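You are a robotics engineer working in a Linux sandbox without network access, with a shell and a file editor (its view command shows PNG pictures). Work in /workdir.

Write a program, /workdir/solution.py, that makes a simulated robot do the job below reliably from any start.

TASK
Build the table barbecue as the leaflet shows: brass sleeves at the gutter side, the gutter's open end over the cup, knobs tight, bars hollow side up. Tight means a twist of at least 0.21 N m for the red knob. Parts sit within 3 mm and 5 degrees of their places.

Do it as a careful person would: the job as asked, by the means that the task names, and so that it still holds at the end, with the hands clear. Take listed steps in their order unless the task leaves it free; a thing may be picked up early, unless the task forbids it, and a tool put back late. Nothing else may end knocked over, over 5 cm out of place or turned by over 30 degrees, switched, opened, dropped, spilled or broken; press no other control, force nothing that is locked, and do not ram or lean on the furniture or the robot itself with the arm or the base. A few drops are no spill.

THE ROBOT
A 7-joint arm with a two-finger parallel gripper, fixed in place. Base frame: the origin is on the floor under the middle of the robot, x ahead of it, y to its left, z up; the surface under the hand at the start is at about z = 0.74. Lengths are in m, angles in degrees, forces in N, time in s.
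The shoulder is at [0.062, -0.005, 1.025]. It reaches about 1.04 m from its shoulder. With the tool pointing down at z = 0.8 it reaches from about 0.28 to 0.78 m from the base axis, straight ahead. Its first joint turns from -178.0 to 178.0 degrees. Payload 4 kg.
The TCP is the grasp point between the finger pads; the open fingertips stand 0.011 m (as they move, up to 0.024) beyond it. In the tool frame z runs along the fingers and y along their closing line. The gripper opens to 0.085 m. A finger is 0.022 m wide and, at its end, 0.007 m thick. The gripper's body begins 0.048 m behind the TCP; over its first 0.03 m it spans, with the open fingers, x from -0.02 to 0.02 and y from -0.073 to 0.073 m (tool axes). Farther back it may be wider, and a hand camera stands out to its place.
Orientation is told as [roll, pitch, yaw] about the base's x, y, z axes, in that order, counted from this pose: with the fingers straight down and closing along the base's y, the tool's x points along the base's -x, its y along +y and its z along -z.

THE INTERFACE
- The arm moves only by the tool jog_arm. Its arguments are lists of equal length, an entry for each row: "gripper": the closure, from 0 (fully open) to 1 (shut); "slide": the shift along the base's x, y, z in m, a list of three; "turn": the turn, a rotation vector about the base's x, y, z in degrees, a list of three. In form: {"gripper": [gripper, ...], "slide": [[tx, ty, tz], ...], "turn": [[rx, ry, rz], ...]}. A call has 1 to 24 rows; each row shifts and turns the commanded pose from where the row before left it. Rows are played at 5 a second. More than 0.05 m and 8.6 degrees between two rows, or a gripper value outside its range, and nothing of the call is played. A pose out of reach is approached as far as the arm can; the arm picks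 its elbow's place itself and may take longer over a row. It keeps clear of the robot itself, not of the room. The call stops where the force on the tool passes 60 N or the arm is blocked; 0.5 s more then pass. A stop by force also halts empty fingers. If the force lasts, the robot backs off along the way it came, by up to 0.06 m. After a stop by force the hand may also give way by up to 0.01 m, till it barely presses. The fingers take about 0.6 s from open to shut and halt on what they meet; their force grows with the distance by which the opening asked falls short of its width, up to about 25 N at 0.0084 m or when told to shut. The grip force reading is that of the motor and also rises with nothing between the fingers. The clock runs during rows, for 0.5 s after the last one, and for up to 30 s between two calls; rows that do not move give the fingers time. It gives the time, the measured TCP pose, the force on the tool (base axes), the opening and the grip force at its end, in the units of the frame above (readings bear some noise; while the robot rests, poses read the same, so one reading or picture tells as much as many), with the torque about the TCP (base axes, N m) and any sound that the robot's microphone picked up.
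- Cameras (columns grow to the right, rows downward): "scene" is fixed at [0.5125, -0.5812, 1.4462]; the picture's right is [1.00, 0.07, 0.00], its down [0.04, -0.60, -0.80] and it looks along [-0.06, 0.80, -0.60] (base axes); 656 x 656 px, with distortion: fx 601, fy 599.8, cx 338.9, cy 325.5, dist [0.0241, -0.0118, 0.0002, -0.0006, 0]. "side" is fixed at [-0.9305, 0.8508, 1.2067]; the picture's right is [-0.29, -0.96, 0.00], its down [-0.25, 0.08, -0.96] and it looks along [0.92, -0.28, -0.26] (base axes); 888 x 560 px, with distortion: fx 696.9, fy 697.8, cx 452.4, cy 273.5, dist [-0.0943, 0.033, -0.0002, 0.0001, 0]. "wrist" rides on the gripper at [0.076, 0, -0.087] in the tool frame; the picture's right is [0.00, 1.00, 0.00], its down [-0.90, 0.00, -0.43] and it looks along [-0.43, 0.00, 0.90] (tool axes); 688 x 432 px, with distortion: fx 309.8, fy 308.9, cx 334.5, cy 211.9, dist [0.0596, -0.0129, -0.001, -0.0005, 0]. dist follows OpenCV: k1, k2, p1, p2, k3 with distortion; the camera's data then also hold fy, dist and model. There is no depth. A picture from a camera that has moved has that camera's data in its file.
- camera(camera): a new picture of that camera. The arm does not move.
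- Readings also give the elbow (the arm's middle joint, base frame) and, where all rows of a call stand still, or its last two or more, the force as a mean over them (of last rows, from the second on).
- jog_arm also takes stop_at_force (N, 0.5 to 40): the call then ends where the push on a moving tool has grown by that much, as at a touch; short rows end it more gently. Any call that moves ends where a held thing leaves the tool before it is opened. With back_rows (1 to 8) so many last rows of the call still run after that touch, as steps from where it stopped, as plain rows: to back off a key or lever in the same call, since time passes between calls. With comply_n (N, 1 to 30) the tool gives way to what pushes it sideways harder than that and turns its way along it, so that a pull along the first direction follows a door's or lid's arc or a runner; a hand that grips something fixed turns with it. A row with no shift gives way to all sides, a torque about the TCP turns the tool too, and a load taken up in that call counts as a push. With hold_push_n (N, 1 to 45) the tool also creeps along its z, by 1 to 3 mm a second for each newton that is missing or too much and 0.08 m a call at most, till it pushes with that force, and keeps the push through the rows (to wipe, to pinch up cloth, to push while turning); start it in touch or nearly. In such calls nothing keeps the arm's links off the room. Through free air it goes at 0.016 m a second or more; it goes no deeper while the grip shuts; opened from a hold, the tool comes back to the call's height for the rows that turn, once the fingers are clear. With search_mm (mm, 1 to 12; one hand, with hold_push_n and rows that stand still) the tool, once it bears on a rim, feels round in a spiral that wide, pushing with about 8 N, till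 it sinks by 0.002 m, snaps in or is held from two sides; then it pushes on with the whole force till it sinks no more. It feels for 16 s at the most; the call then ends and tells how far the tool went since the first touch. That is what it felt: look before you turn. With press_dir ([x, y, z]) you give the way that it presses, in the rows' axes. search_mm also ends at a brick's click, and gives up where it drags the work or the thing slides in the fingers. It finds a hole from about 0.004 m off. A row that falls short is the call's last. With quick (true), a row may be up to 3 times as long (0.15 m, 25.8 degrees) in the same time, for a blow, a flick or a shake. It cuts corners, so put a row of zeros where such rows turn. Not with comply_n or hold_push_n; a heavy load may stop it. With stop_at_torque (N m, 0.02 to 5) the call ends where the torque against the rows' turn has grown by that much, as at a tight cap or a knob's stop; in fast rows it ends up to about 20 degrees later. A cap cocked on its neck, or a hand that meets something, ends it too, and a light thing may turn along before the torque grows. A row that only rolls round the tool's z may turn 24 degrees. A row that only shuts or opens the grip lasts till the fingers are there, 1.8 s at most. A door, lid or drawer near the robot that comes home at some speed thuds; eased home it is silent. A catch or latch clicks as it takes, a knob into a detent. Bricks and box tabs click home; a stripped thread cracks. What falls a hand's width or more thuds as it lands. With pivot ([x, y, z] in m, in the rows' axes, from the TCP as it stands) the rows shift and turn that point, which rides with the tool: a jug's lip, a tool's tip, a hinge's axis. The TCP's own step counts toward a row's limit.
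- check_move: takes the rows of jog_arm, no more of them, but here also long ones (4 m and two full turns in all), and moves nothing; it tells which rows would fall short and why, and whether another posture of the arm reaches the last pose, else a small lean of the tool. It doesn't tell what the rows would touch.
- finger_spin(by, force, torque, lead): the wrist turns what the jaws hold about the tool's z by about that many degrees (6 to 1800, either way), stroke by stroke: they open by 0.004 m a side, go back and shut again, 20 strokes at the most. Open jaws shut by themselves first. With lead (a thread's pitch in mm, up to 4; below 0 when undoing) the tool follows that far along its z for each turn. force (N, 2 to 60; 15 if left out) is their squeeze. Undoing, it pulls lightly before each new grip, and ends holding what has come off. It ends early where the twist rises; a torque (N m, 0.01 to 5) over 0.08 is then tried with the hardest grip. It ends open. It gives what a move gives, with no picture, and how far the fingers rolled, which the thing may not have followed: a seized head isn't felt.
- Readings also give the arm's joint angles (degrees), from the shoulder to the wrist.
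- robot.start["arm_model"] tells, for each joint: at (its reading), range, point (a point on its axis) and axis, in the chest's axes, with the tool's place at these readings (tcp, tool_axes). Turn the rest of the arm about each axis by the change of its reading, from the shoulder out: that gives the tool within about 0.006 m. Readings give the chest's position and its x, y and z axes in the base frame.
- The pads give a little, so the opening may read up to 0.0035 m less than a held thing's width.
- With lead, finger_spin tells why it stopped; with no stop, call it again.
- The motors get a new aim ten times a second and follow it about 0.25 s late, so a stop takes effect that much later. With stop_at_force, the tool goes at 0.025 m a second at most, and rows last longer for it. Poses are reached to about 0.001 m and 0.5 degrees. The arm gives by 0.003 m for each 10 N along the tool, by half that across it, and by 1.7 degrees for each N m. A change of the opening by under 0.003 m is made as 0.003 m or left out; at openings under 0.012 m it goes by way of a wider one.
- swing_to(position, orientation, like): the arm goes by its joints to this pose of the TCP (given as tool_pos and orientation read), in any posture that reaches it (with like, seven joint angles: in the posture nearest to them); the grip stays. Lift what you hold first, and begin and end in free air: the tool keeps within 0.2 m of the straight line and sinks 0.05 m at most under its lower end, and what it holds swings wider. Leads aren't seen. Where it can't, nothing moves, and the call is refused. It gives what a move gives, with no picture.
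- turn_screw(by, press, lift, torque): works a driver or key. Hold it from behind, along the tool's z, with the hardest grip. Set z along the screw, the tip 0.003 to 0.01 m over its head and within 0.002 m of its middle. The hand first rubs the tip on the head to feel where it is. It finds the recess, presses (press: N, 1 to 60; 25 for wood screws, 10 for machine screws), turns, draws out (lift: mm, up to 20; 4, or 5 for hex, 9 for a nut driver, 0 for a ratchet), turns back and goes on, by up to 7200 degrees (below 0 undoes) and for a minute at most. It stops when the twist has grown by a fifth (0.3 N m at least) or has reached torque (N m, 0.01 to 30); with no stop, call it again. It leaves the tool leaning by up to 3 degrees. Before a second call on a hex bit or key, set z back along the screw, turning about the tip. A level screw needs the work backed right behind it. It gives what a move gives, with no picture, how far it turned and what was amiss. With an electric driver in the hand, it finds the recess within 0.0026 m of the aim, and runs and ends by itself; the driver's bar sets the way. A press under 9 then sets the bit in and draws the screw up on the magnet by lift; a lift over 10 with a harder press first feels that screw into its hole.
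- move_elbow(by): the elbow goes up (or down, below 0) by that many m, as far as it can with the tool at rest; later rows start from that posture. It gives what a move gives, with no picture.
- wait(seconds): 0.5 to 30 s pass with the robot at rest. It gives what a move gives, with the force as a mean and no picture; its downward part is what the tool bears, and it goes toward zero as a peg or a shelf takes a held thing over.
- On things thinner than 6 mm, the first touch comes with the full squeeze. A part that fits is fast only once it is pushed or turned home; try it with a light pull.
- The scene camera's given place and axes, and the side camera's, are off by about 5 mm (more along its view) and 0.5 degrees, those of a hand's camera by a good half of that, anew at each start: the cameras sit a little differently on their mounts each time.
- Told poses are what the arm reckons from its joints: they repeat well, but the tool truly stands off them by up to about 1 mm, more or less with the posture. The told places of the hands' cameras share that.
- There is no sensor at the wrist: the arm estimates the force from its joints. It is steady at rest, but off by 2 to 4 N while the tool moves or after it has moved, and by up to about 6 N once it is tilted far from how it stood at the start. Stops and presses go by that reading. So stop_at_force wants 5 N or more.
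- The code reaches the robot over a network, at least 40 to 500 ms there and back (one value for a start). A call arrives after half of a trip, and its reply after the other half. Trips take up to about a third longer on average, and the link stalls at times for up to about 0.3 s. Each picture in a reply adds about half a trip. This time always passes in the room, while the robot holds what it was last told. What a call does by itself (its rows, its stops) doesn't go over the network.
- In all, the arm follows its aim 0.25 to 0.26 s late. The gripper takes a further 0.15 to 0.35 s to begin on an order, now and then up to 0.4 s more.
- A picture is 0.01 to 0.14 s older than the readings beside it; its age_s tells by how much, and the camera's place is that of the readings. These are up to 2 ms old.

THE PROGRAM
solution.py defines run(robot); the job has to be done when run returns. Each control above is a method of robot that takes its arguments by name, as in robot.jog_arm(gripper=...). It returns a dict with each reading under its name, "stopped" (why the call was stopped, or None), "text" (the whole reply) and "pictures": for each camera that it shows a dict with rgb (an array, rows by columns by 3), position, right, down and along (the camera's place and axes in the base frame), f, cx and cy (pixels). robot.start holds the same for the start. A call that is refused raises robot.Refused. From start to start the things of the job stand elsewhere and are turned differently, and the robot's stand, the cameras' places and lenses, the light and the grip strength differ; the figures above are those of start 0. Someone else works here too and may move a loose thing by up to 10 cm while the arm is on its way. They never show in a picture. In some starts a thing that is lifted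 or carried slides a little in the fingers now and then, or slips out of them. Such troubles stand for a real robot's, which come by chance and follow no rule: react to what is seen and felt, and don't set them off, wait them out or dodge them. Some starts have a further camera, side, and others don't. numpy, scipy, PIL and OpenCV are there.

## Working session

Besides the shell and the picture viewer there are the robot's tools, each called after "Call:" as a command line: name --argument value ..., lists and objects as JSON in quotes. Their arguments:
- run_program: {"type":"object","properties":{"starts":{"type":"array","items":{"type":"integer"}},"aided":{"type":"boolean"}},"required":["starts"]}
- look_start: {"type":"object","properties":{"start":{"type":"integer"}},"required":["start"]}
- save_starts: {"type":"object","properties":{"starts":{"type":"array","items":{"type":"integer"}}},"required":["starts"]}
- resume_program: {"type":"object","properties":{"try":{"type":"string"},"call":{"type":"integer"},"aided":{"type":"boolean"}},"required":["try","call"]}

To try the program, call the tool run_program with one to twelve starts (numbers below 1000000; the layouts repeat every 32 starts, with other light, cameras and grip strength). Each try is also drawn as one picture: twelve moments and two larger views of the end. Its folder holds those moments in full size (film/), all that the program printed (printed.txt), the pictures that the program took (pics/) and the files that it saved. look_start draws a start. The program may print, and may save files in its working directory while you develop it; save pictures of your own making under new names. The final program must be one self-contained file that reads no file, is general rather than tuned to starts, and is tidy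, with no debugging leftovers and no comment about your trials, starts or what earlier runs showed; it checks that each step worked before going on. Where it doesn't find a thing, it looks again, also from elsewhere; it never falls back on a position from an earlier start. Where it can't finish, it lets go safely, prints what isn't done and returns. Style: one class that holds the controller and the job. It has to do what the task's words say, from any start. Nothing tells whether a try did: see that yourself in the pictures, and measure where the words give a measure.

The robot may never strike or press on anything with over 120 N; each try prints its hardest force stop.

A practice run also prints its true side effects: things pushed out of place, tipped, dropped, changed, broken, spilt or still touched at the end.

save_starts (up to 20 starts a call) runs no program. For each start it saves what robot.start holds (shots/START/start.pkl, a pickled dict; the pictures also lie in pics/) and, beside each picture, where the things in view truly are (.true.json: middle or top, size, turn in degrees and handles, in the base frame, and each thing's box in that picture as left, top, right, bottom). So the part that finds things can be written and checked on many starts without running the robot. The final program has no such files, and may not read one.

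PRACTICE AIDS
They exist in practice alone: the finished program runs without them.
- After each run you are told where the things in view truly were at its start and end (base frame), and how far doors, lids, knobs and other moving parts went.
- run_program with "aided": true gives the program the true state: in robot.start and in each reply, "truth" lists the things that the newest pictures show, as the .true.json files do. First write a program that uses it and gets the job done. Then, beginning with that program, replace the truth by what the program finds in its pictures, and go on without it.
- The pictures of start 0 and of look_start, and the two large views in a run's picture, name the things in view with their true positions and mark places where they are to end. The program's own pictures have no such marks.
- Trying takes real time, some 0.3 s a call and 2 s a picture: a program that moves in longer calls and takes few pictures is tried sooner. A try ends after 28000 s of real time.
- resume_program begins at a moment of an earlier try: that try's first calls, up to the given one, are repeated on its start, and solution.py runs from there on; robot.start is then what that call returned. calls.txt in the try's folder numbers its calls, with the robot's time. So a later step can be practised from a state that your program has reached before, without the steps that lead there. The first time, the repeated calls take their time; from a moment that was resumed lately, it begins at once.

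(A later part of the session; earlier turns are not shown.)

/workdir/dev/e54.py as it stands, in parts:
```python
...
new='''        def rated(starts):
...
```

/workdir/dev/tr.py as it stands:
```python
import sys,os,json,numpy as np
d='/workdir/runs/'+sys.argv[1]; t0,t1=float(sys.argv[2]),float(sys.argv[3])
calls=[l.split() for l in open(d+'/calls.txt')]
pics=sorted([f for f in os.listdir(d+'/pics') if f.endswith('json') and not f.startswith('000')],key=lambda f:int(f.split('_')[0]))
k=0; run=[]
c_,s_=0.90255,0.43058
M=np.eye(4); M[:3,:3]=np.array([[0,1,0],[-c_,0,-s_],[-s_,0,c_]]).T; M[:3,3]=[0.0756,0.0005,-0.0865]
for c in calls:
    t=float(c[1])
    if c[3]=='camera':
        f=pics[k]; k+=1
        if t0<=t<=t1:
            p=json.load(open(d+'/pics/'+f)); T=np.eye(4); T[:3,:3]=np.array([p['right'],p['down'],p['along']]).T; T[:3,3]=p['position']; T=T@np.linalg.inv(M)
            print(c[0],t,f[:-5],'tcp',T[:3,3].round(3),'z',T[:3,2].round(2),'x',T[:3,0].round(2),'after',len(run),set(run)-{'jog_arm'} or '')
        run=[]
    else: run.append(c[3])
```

```bash
cd /workdir; cat dev/pv.py; python - <<'E'
import subprocess,re,numpy as np
from PIL import Image, ImageDraw
import glob
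M=Image.new('RGB',(1920,1600))
for n,s in enumerate(range(234,244)):
    f=sorted(glob.glob('runs/056_start%d/film/11_*.png'%s))[0]
    im=Image.open(f).convert('RGB'); ImageDraw.Draw(im).text((4,20),str(s),fill=(255,255,0))
    M.paste(im,(n%3*640,n//3*400))
M.save('/tmp/c56.png')
E
for a in "234 825 870" "236 255 330" "236 2110 2215" "239 205 380" "240 370 430" "241 320 410" "241 525 610"; do set -- $a; echo "== $a"; python dev/tr.py 056_start$1 $2 $3 | cut -c1-110 | awk 'NR%2==1' | head -45; done
```

```text
import sys,re,os
from PIL import Image
# pv.py run t0 t1 [run t0 t1 ...]: wrist pictures between two times
a=sys.argv[1:]; rows=[]
for run,t0,t1 in zip(a[::3],a[1::3],a[2::3]):
    d='/workdir/runs/'+run
    calls=[l.split() for l in open(d+'/calls.txt')]
    cams=[c for c in calls if c[3]=='camera']
    pics=sorted([f for f in os.listdir(d+'/pics') if f.endswith('png') and not f.startswith('000')],key=lambda f:int(f.split('_')[0]))
    assert len(pics)==len(cams),(len(pics),len(cams))
    sel=[p for p,c in zip(pics,cams) if float(t0)<=float(c[1])<=float(t1) and 'wrist' in p][:3]
    print(run,sel); rows.append([Image.open(d+'/pics/'+p).resize((516,324)) for p in sel])
W=Image.new('RGB',(516*3,324*len(rows)))
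for j,r in enumerate(rows):
    for i,m in enumerate(r): W.paste(m,(516*i,324*j))
W.save('/tmp/a.png')
== 234 825 870
511 830.0 560_wrist tcp [0.724 0.22  0.88 ] z [ 0.33  0.09 -0.94] x [0.91 0.24 0.35] after 1 
519 840.5 568_wrist tcp [0.712 0.189 0.96 ] z [ 0.18  0.05 -0.98] x [ 0.74 -0.67  0.1 ] after 4 
523 848.3 572_wrist tcp [0.695 0.236 0.96 ] z [ 0.18  0.06 -0.98] x [0.2  0.98 0.1 ] after 1 
528 859.5 578_wrist tcp [0.725 0.219 0.794] z [ 0.3   0.17 -0.94] x [0.81 0.47 0.34] after 2 
== 236 255 330
143 258.2 170_wrist tcp [0.445 0.311 0.919] z [ 0.24 -0.24 -0.94] x [ 0.66 -0.67  0.34] after 9 
147 265.6 174_wrist tcp [0.435 0.297 0.961] z [ 0.13  0.1  -0.99] x [0.77 0.62 0.16] after 1 
152 278.0 180_wrist tcp [0.447 0.311 0.932] z [ 0.17 -0.31 -0.94] x [ 0.68 -0.65  0.34] after 2 
164 294.7 193_wrist tcp [0.445 0.311 0.848] z [ 0.24 -0.25 -0.94] x [ 0.66 -0.67  0.34] after 8 
177 310.4 207_wrist tcp [0.445 0.311 0.92 ] z [ 0.25 -0.25 -0.94] x [ 0.66 -0.66  0.35] after 9 
184 324.9 215_wrist tcp [0.282 0.293 0.795] z [ 0.17 -0.05 -0.98] x [ 0.95 -0.26  0.17] after 2 
== 236 2110 2215
1095 2115.9 1161_wrist tcp [0.118 0.565 0.886] z [ 0.24  0.24 -0.94] x [0.66 0.66 0.34] after 1 
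1110 2139.2 1176_wrist tcp [0.193 0.551 0.961] z [ 0.03  0.11 -0.99] x [0.95 0.32 0.06] after 11 
1114 2147.3 1180_wrist tcp [0.145 0.56  0.961] z [ 0.03  0.11 -0.99] x [-0.76  0.65  0.05] after 1 
1119 2171.1 1185_wrist tcp [0.163 0.564 0.795] z [ 0.25  0.24 -0.94] x [0.68 0.65 0.34] after 2 
1128 2188.7 1194_wrist tcp [0.482 0.426 0.871] z [ 0.29  0.28 -0.92] x [0.65 0.65 0.4 ] after 1 
1140 2208.6 1206_wrist tcp [0.098 0.639 0.886] z [ 0.18  0.29 -0.94] x [0.5  0.79 0.34] after 1 
== 239 205 380
129 209.2 151_wrist tcp [0.416 0.409 0.919] z [-0.24  0.25 -0.94] x [-0.66  0.67  0.34] after 9 
134 216.5 156_wrist tcp [0.253 0.349 0.795] z [-0.09  0.15 -0.98] x [-0.48  0.86  0.18] after 2 
141 228.0 164_wrist tcp [0.341 0.532 0.888] z [ 0.09  0.15 -0.98] x [0.5  0.85 0.17] after 2 
153 241.9 177_wrist tcp [0.341 0.532 0.918] z [ 0.09  0.14 -0.99] x [0.5  0.85 0.17] after 9 
157 248.8 182_wrist tcp [0.184 0.546 1.001] z [ 0.06  0.31 -0.95] x [0.21 0.92 0.32] after 1 
161 256.6 186_wrist tcp [0.559 0.179 1.001] z [ 0.24  0.09 -0.97] x [0.91 0.32 0.25] after 1 
165 262.8 191_wrist tcp [0.677 0.275 1.001] z [ 0.49  0.22 -0.84] x [0.77 0.34 0.54] after 1 
171 302.6 198_wrist tcp [0.247 0.473 0.795] z [-0.    0.17 -0.98] x [0.02 0.98 0.17] after 2 
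182 319.7 210_wrist tcp [0.531 0.339 0.889] z [ 0.15  0.09 -0.98] x [0.86 0.48 0.18] after 3 
197 337.3 226_wrist tcp [0.531 0.34  0.918] z [ 0.15  0.09 -0.98] x [0.86 0.48 0.18] after 9 
202 344.8 231_wrist tcp [0.422 0.194 0.806] z [-0.08  0.33 -0.94] x [-0.23  0.91  0.34] after 2 
216 363.2 246_wrist tcp [0.437 0.206 0.96 ] z [ 0.04  0.02 -1.  ] x [0.88 0.48 0.04] after 1 
220 372.4 251_wrist tcp [0.42  0.275 0.886] z [ 0.33 -0.09 -0.94] x [ 0.91 -0.24  0.34] after 1 
== 240 370 430
266 374.7 301_wrist tcp [0.752 0.16  0.88 ] z [ 0.1   0.15 -0.98] x [0.58 0.79 0.18] after 1 
281 394.8 317_wrist tcp [0.691 0.214 0.961] z [ 0.17  0.05 -0.98] x [0.22 0.97 0.09] after 11 
285 402.5 321_wrist tcp [0.705 0.168 0.961] z [ 0.17  0.05 -0.98] x [ 0.72 -0.69  0.09] after 1 
290 423.7 327_wrist tcp [0.723 0.201 0.788] z [ 0.    0.17 -0.98] x [0.01 0.98 0.17] after 2 
== 241 320 410
219 327.7 250_wrist tcp [0.43  0.317 0.876] z [-0. -0. -1.] x [ 0.79  0.61 -0.  ] after 1 
229 337.2 260_wrist tcp [0.429 0.316 0.766] z [-0.01  0.01 -1.  ] x [ 0.79  0.61 -0.  ] after 6 
234 343.1 265_wrist tcp [0.548 0.158 0.779] z [-0. -0. -1.] x [ 1.    0.05 -0.  ] after 1 
248 359.4 280_wrist tcp [0.552 0.148 0.793] z [-0.04  0.57 -0.82] x [ 0.05 -0.82 -0.57] after 2 
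259 375.9 292_wrist tcp [0.544 0.14  0.789] z [ 0.18  0.8  -0.57] x [0.12 0.56 0.82] after 3 
277 399.7 311_wrist tcp [0.546 0.157 0.885] z [ 0.17  0.2  -0.97] x [0.65 0.71 0.26] after 12 {'swing_to'}
286 408.6 321_wrist tcp [0.546 0.156 0.775] z [ 0.17  0.19 -0.97] x [0.65 0.72 0.26] after 5 
== 241 525 610
369 529.9 408_wrist tcp [ 0.855 -0.061  0.882] z [ 0.3   0.09 -0.95] x [0.26 0.95 0.17] after 4 {'swing_to'}
381 545.0 421_wrist tcp [0.586 0.024 0.794] z [-0.06 -0.31 -0.95] x [ 0.73 -0.66  0.16] after 8 
395 559.5 435_wrist tcp [0.582 0.018 0.879] z [ 0.12 -0.12 -0.99] x [ 0.69 -0.7   0.17] after 11 
408 580.2 449_wrist tcp [0.542 0.332 0.886] z [ 0.12 -0.12 -0.98] x [ 0.69 -0.7   0.17] after 9 
423 596.1 465_wrist tcp [0.543 0.334 0.941] z [ 0.11 -0.12 -0.99] x [ 0.7  -0.7   0.16] after 9 
428 606.4 470_wrist tcp [0.346 0.284 0.795] z [-0.06  0.25 -0.97] x [-0.25  0.93  0.26] after 2 
```

View /tmp/b56.png

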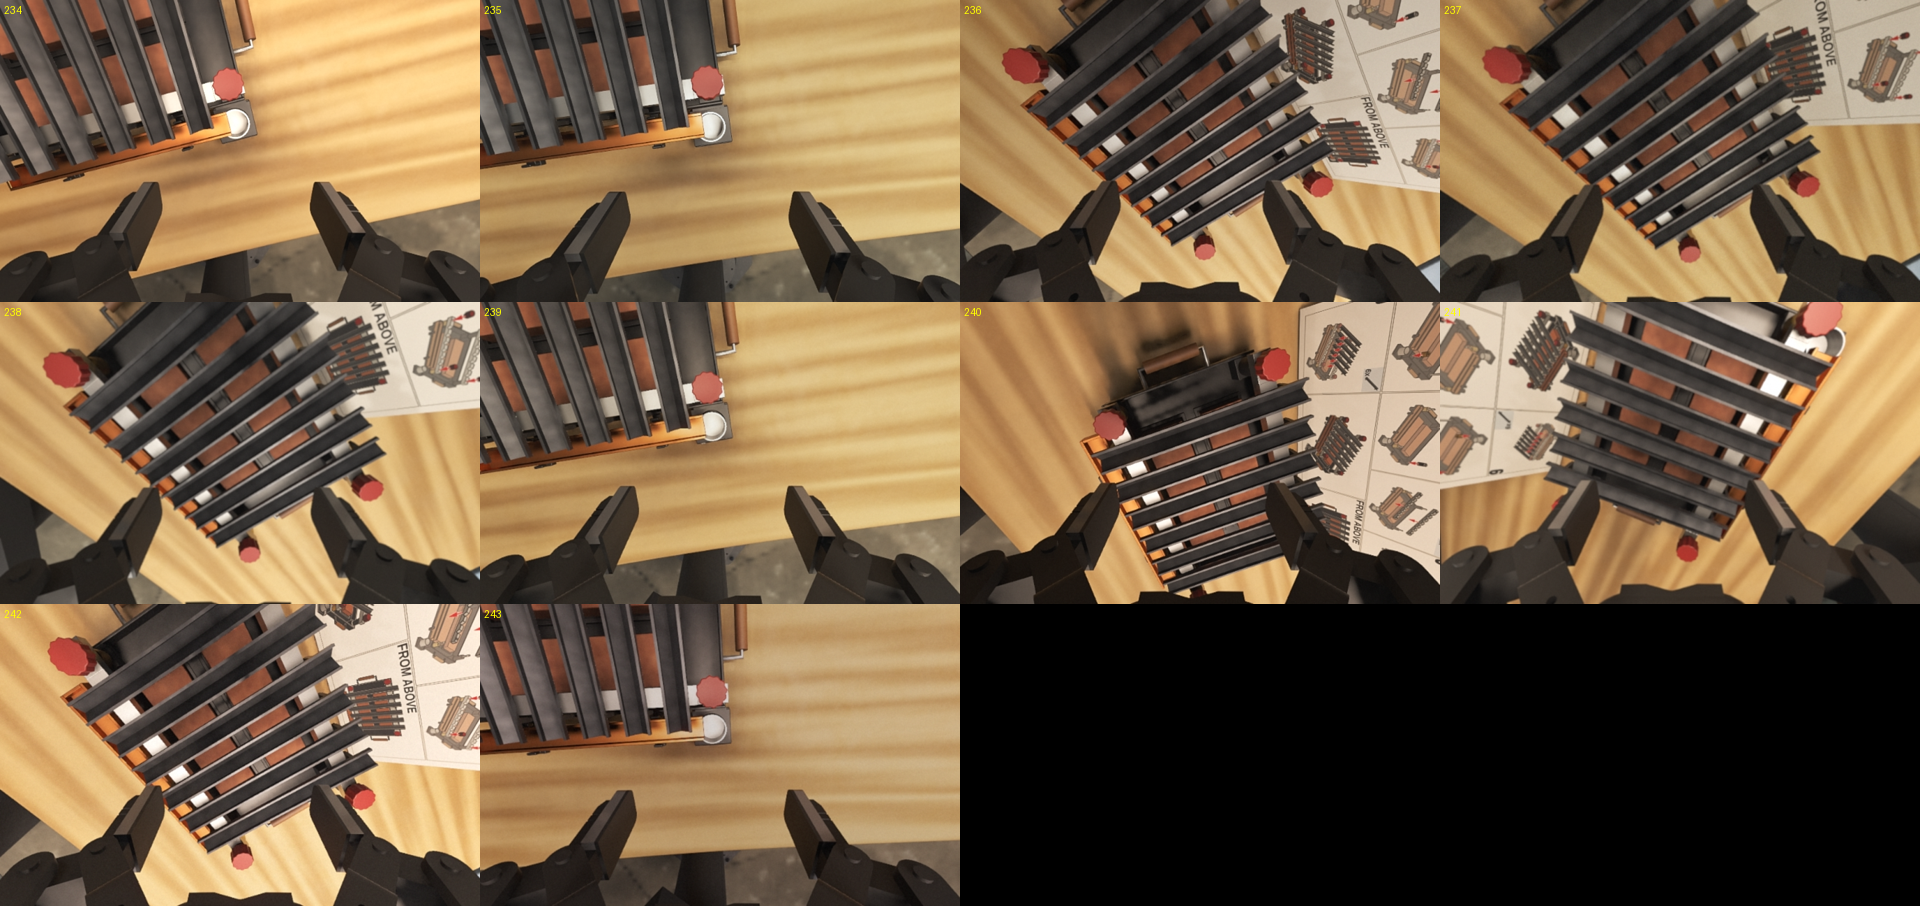

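```bash
cd /workdir; cat > dev/q38.py <<'E'
import sys,os
from PIL import Image, ImageDraw
import numpy as np
spec=[('234',828,862),('236',2115,2150),('239',340,368),('240',372,405),('241',283,345),('241',528,560),('236',225,312)]
N=5
W=Image.new('RGB',(400*N,251*len(spec)))
for j,(s,t0,t1) in enumerate(spec):
    d='runs/056_start'+s
    calls=[l.split() for l in open(d+'/calls.txt')]
    cams=[c for c in calls if c[3]=='camera']
    pics=sorted([f for f in os.listdir(d+'/pics') if f.endswith('png') and not f.startswith('000')],key=lambda f:int(f.split('_')[0]))
    sel=[(p,c[1]) for p,c in zip(pics,cams) if t0<=float(c[1])<=t1 and 'wrist' in p]
    print(s,sel)
    if len(sel)>N:
        sel=sel[:N] if j<4 else [sel[int(i)] for i in np.linspace(0,len(sel)-1,N)]
    for i,(p,t) in enumerate(sel):
        im=Image.open(d+'/pics/'+p).convert('RGB').resize((400,251)); ImageDraw.Draw(im).text((4,4),s+' t='+t,fill=(0,255,255)); W.paste(im,(400*i,251*j))
W.save('/tmp/d56.png')
E
python dev/q38.py
```

```text
234 [('560_wrist.png', '830.0'), ('563_wrist.png', '833.3'), ('568_wrist.png', '840.5'), ('570_wrist.png', '844.5'), ('572_wrist.png', '848.3'), ('575_wrist.png', '856.4'), ('578_wrist.png', '859.5')]
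236 [('1161_wrist.png', '2115.9'), ('1164_wrist.png', '2119.8'), ('1176_wrist.png', '2139.2'), ('1178_wrist.png', '2143.3'), ('1180_wrist.png', '2147.3')]
239 [('228_wrist.png', '341.4'), ('231_wrist.png', '344.8'), ('244_wrist.png', '360.1'), ('246_wrist.png', '363.2'), ('248_wrist.png', '366.4')]
240 [('301_wrist.png', '374.7'), ('304_wrist.png', '377.9'), ('317_wrist.png', '394.8'), ('319_wrist.png', '398.6'), ('321_wrist.png', '402.5')]
241 [('223_wrist.png', '283.8'), ('227_wrist.png', '286.9'), ('234_wrist.png', '293.9'), ('243_wrist.png', '307.0'), ('245_wrist.png', '310.3'), ('247_wrist.png', '313.5'), ('250_wrist.png', '327.7'), ('253_wrist.png', '330.5'), ('260_wrist.png', '337.2'), ('263_wrist.png', '342.0'), ('265_wrist.png', '343.1')]
241 [('408_wrist.png', '529.9'), ('411_wrist.png', '533.0'), ('421_wrist.png', '545.0'), ('423_wrist.png', '546.3'), ('435_wrist.png', '559.5')]
236 [('144_wrist.png', '227.7'), ('154_wrist.png', '240.4'), ('159_wrist.png', '245.3'), ('170_wrist.png', '258.2'), ('172_wrist.png', '261.7'), ('174_wrist.png', '265.6'), ('177_wrist.png', '269.5'), ('180_wrist.png', '278.0'), ('183_wrist.png', '281.9'), ('193_wrist.png', '294.7'), ('196_wrist.png', '297.7'), ('207_wrist.png', '310.4')]
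```

View /tmp/d56.png

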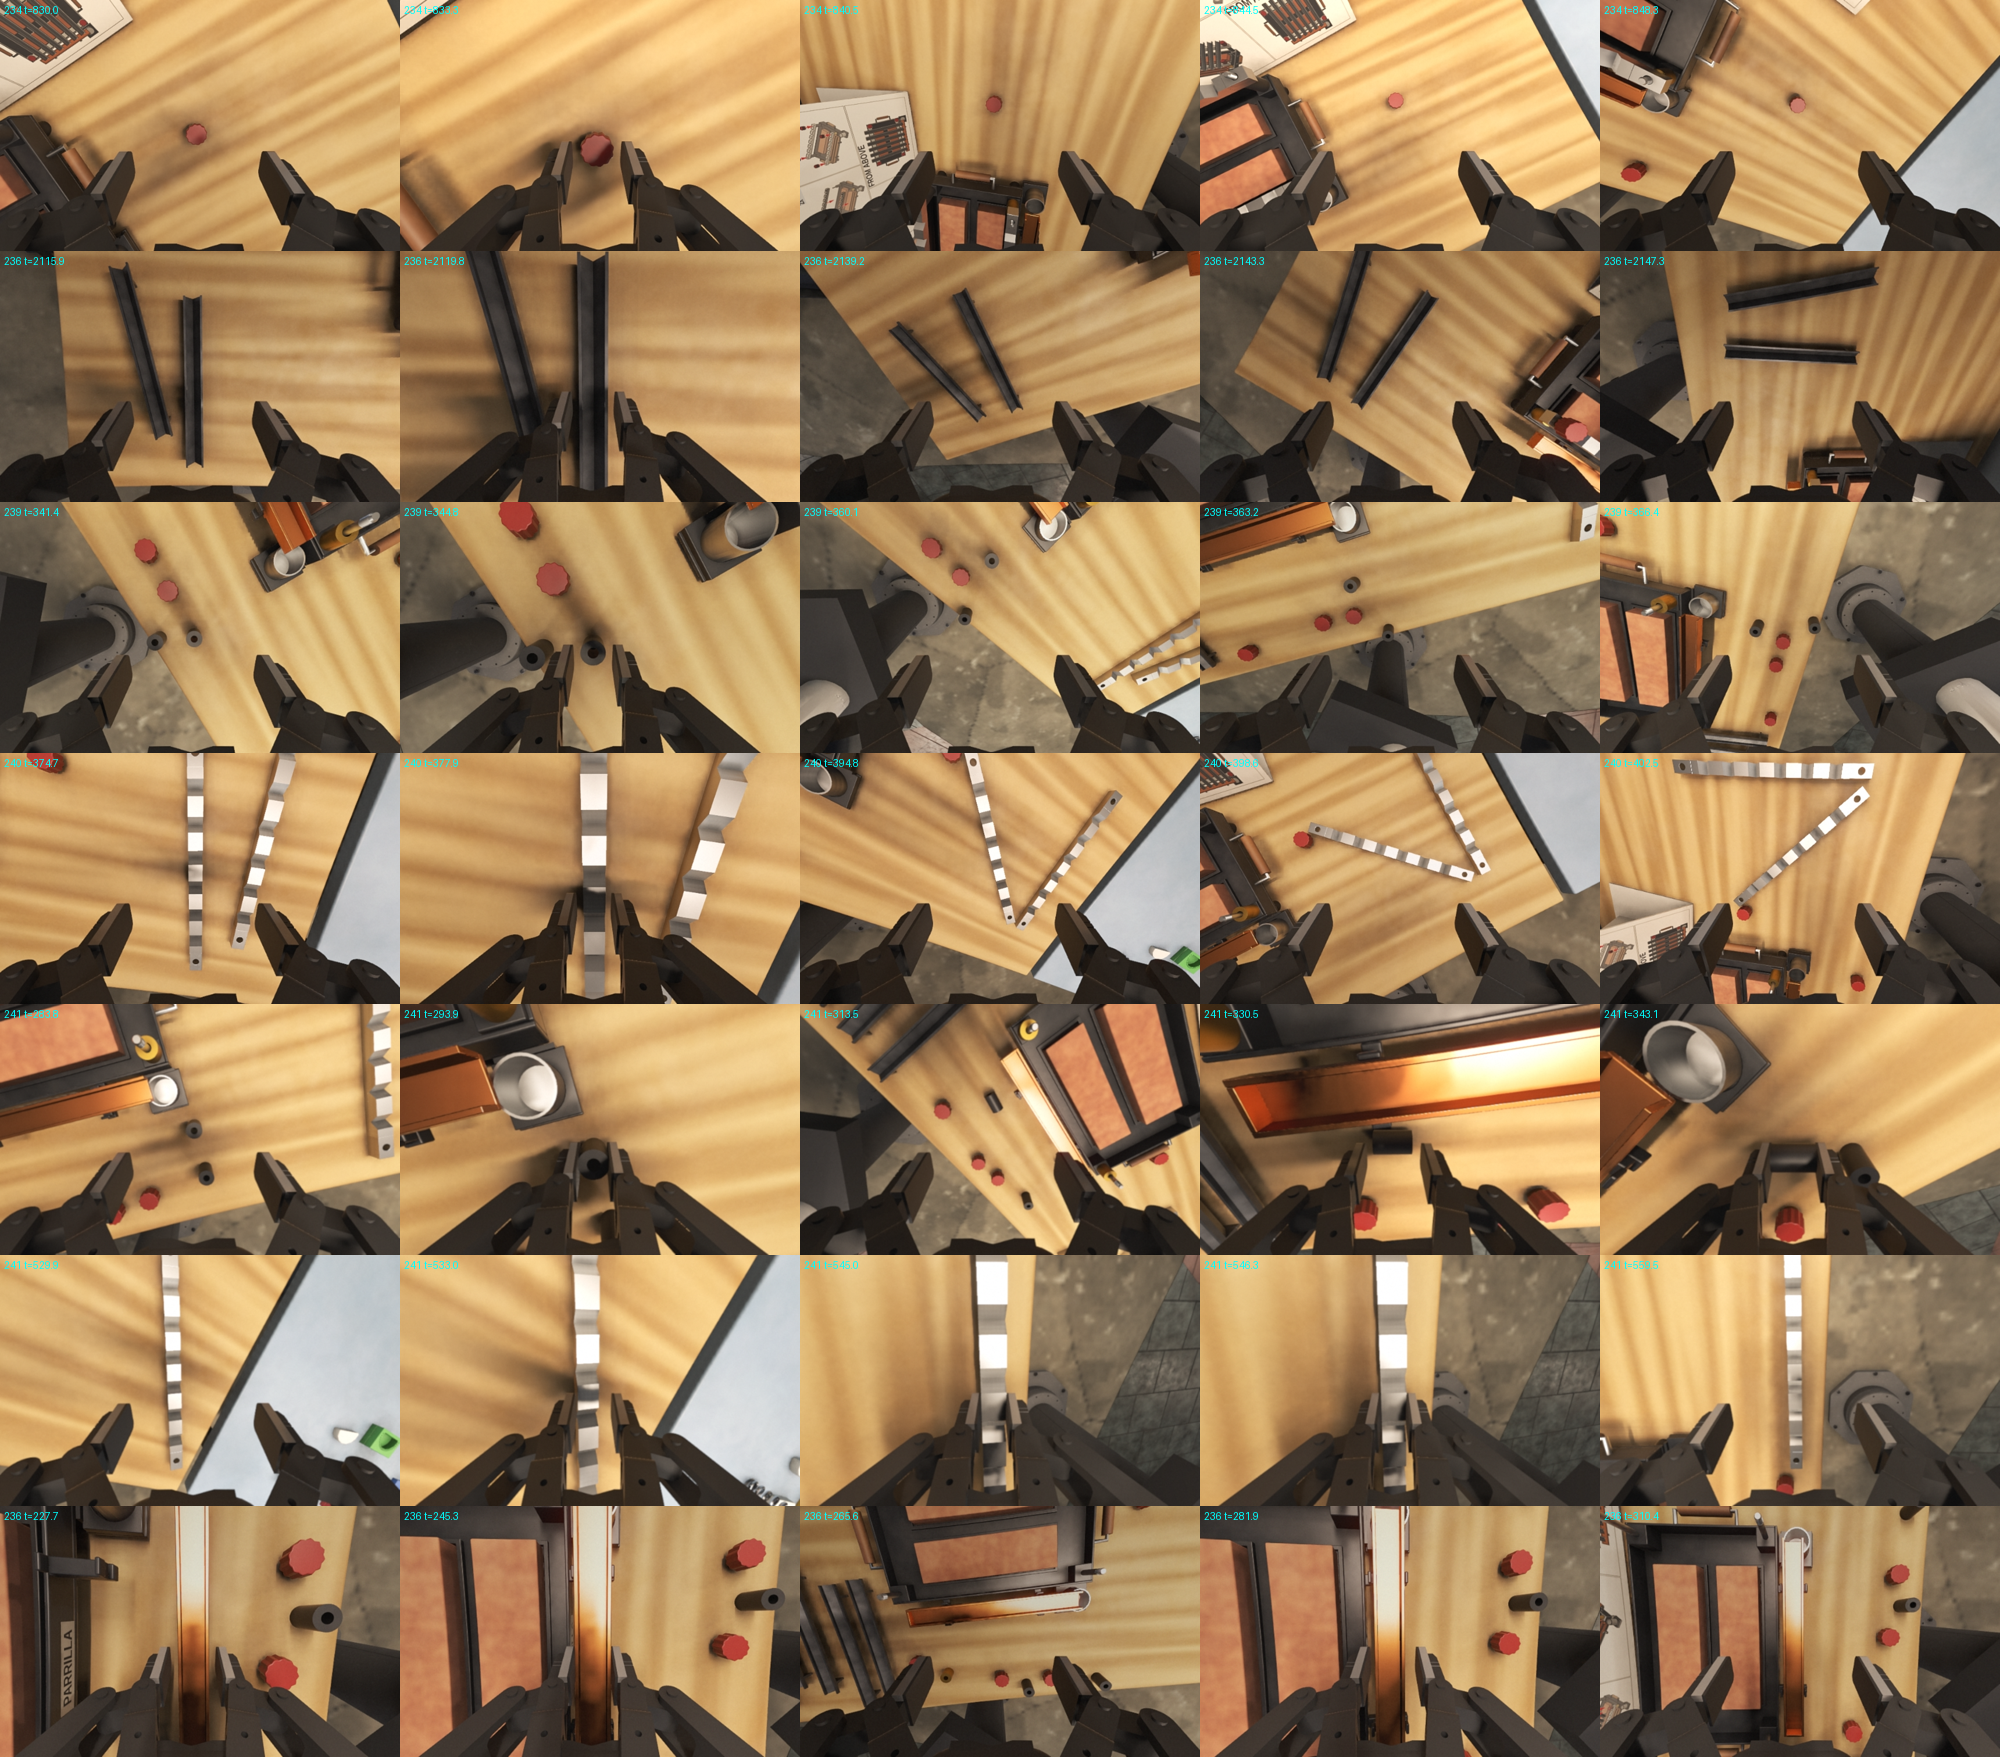

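```bash
cd /workdir; for a in "234 833 841" "236 2119 2140" "239 344 361" "240 377 395" "241 286 308"; do set -- $a; echo "== $a"; awk -v a=$2 -v b=$3 '$2>=a && $2<=b' runs/056_start$1/calls.txt | cut -c1-150; done; cat dev/q35.py | head -30; python dev/q35.py 2>&1 | tail -14; python -c "import ast;ast.parse(open('solution.py').read());print('ok')"; grep -n "open(\|truth\|pickle\|imwrite\|\.save(" solution.py
```

```text
== 234 833 841
513 833.2 s jog_arm
514 833.3 s camera
515 834.6 s jog_arm
516 835.7 s jog_arm
517 836.9 s jog_arm
518 840.3 s jog_arm
519 840.5 s camera
== 236 2119 2140
1097 2119.5 s jog_arm
1098 2119.8 s camera
1099 2121.0 s jog_arm
1100 2122.0 s jog_arm
1101 2124.4 s jog_arm
1102 2125.8 s jog_arm
1103 2127.0 s jog_arm
1104 2130.3 s jog_arm
1105 2131.7 s jog_arm
1106 2133.1 s jog_arm
1107 2134.3 s jog_arm
1108 2136.1 s jog_arm
1109 2138.9 s jog_arm
1110 2139.2 s camera
== 239 344 361
201 344.7 s jog_arm
202 344.8 s camera
203 345.7 s jog_arm
204 346.5 s jog_arm
205 347.3 s jog_arm
206 348.1 s jog_arm
207 350.9 s jog_arm
208 352.1 s jog_arm
209 353.5 s jog_arm
210 354.7 s jog_arm
211 355.7 s jog_arm
212 357.3 s jog_arm
213 359.9 s jog_arm
214 360.1 s camera
== 240 377 395
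268 377.7 s jog_arm
269 377.9 s camera
270 378.8 s jog_arm
271 379.6 s jog_arm
272 381.6 s jog_arm
273 382.8 s jog_arm
274 383.9 s jog_arm
275 387.4 s jog_arm
276 388.6 s jog_arm
277 390.0 s jog_arm
278 391.1 s jog_arm
279 392.5 s jog_arm
280 394.7 s jog_arm
281 394.8 s camera
== 241 286 308
197 286.8 s jog_arm
198 286.9 s camera
199 287.6 s jog_arm
200 288.4 s jog_arm
201 289.1 s jog_arm
202 289.9 s jog_arm
203 292.5 s jog_arm
204 293.8 s jog_arm
205 293.9 s camera
206 294.9 s jog_arm
207 299.2 s jog_arm
208 300.3 s jog_arm
209 301.5 s jog_arm
210 302.4 s jog_arm
211 303.8 s jog_arm
212 307.0 s jog_arm
213 307.0 s camera
import numpy as np
# per start: bricks(2) cup gutter rails(high,low) brass(2) black(2) bars(6), mm
D={234:"559 487 501 431 538 281 448 378 586 516 472 403 378 498 569 307 491 611 682 420 601 389 572 417 544 446 515 474 487 502 458 530",
235:"558 558 501 503 537 352 447 450 587 586 474 473 378 570 569 377 492 682 682 490 601 459 573 487 544 515 516 544 489 573 460 601",
236:"559 417 501 360 539 210 449 306 587 446 474 332 378 428 569 236 492 541 682 349 601 318 572 346 545 375 516 403 488 431 460 460",
237:"595 452 537 395 573 246 483 342 622 480 508 366 413 461 604 271 525 576 716 385 636 352 608 381 580 410 551 438 523 466 495 495",
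238:"524 382 466 325 503 175 413 273 552 410 437 297 343 393 534 202 457 506 648 315 566 283 538 312 509 339 481 368 452 396 424 425",
239:"523 524 466 466 503 316 412 413 551 552 438 437 342 533 534 342 455 646 646 456 566 425 537 452 509 481 480 509 451 536 423 565",
240:"559 558 502 502 538 352 449 448 587 585 473 473 378 569 569 378 492 683 682 490 601 459 573 487 545 516 517 544 489 573 461 601",
241:"629 417 573 359 610 210 519 308 657 445 545 333 449 427 640 236 561 541 753 350 672 319 643 347 615 375 587 403 558 431 531 460",
242:"559 488 502 431 538 281 448 378 587 516 472 403 378 498 569 307 491 611 682 420 600 388 573 418 544 445 517 474 488 502 459 530",
243:"488 560 431 503 468 352 377 450 516 587 403 473 307 570 499 378 420 683 612 491 530 459 502 487 474 516 446 544 417 572 391 602"}
W=np.array([(0,40.4),(0,-40.4),(131.6,-120),(0,-116),(0,80),(0,-80),(-135,-80),(135,-80),(-135,80),(135,80)]+[(x,0) for x in range(100,-101,-40)])@[1,1j]
for s,t in D.items():
    P=np.array(t.split(),float).reshape(-1,2)@[1,1j]; c=P[6:10].mean(); r=((P[6:10]-c)*W[6:10].conj()).sum(); r/=abs(r)
    e=np.abs((P-c)/r-W); print(s,'worst %.1f mm (part %d)'%(e.max(),e.argmax()))
234 worst 1.5 mm (part 5)
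235 worst 2.0 mm (part 3)
236 worst 1.3 mm (part 3)
237 worst 2.0 mm (part 0)
238 worst 1.9 mm (part 5)
239 worst 1.5 mm (part 10)
240 worst 1.4 mm (part 4)
241 worst 1.7 mm (part 3)
242 worst 1.5 mm (part 5)
243 worst 2.3 mm (part 15)
ok
```

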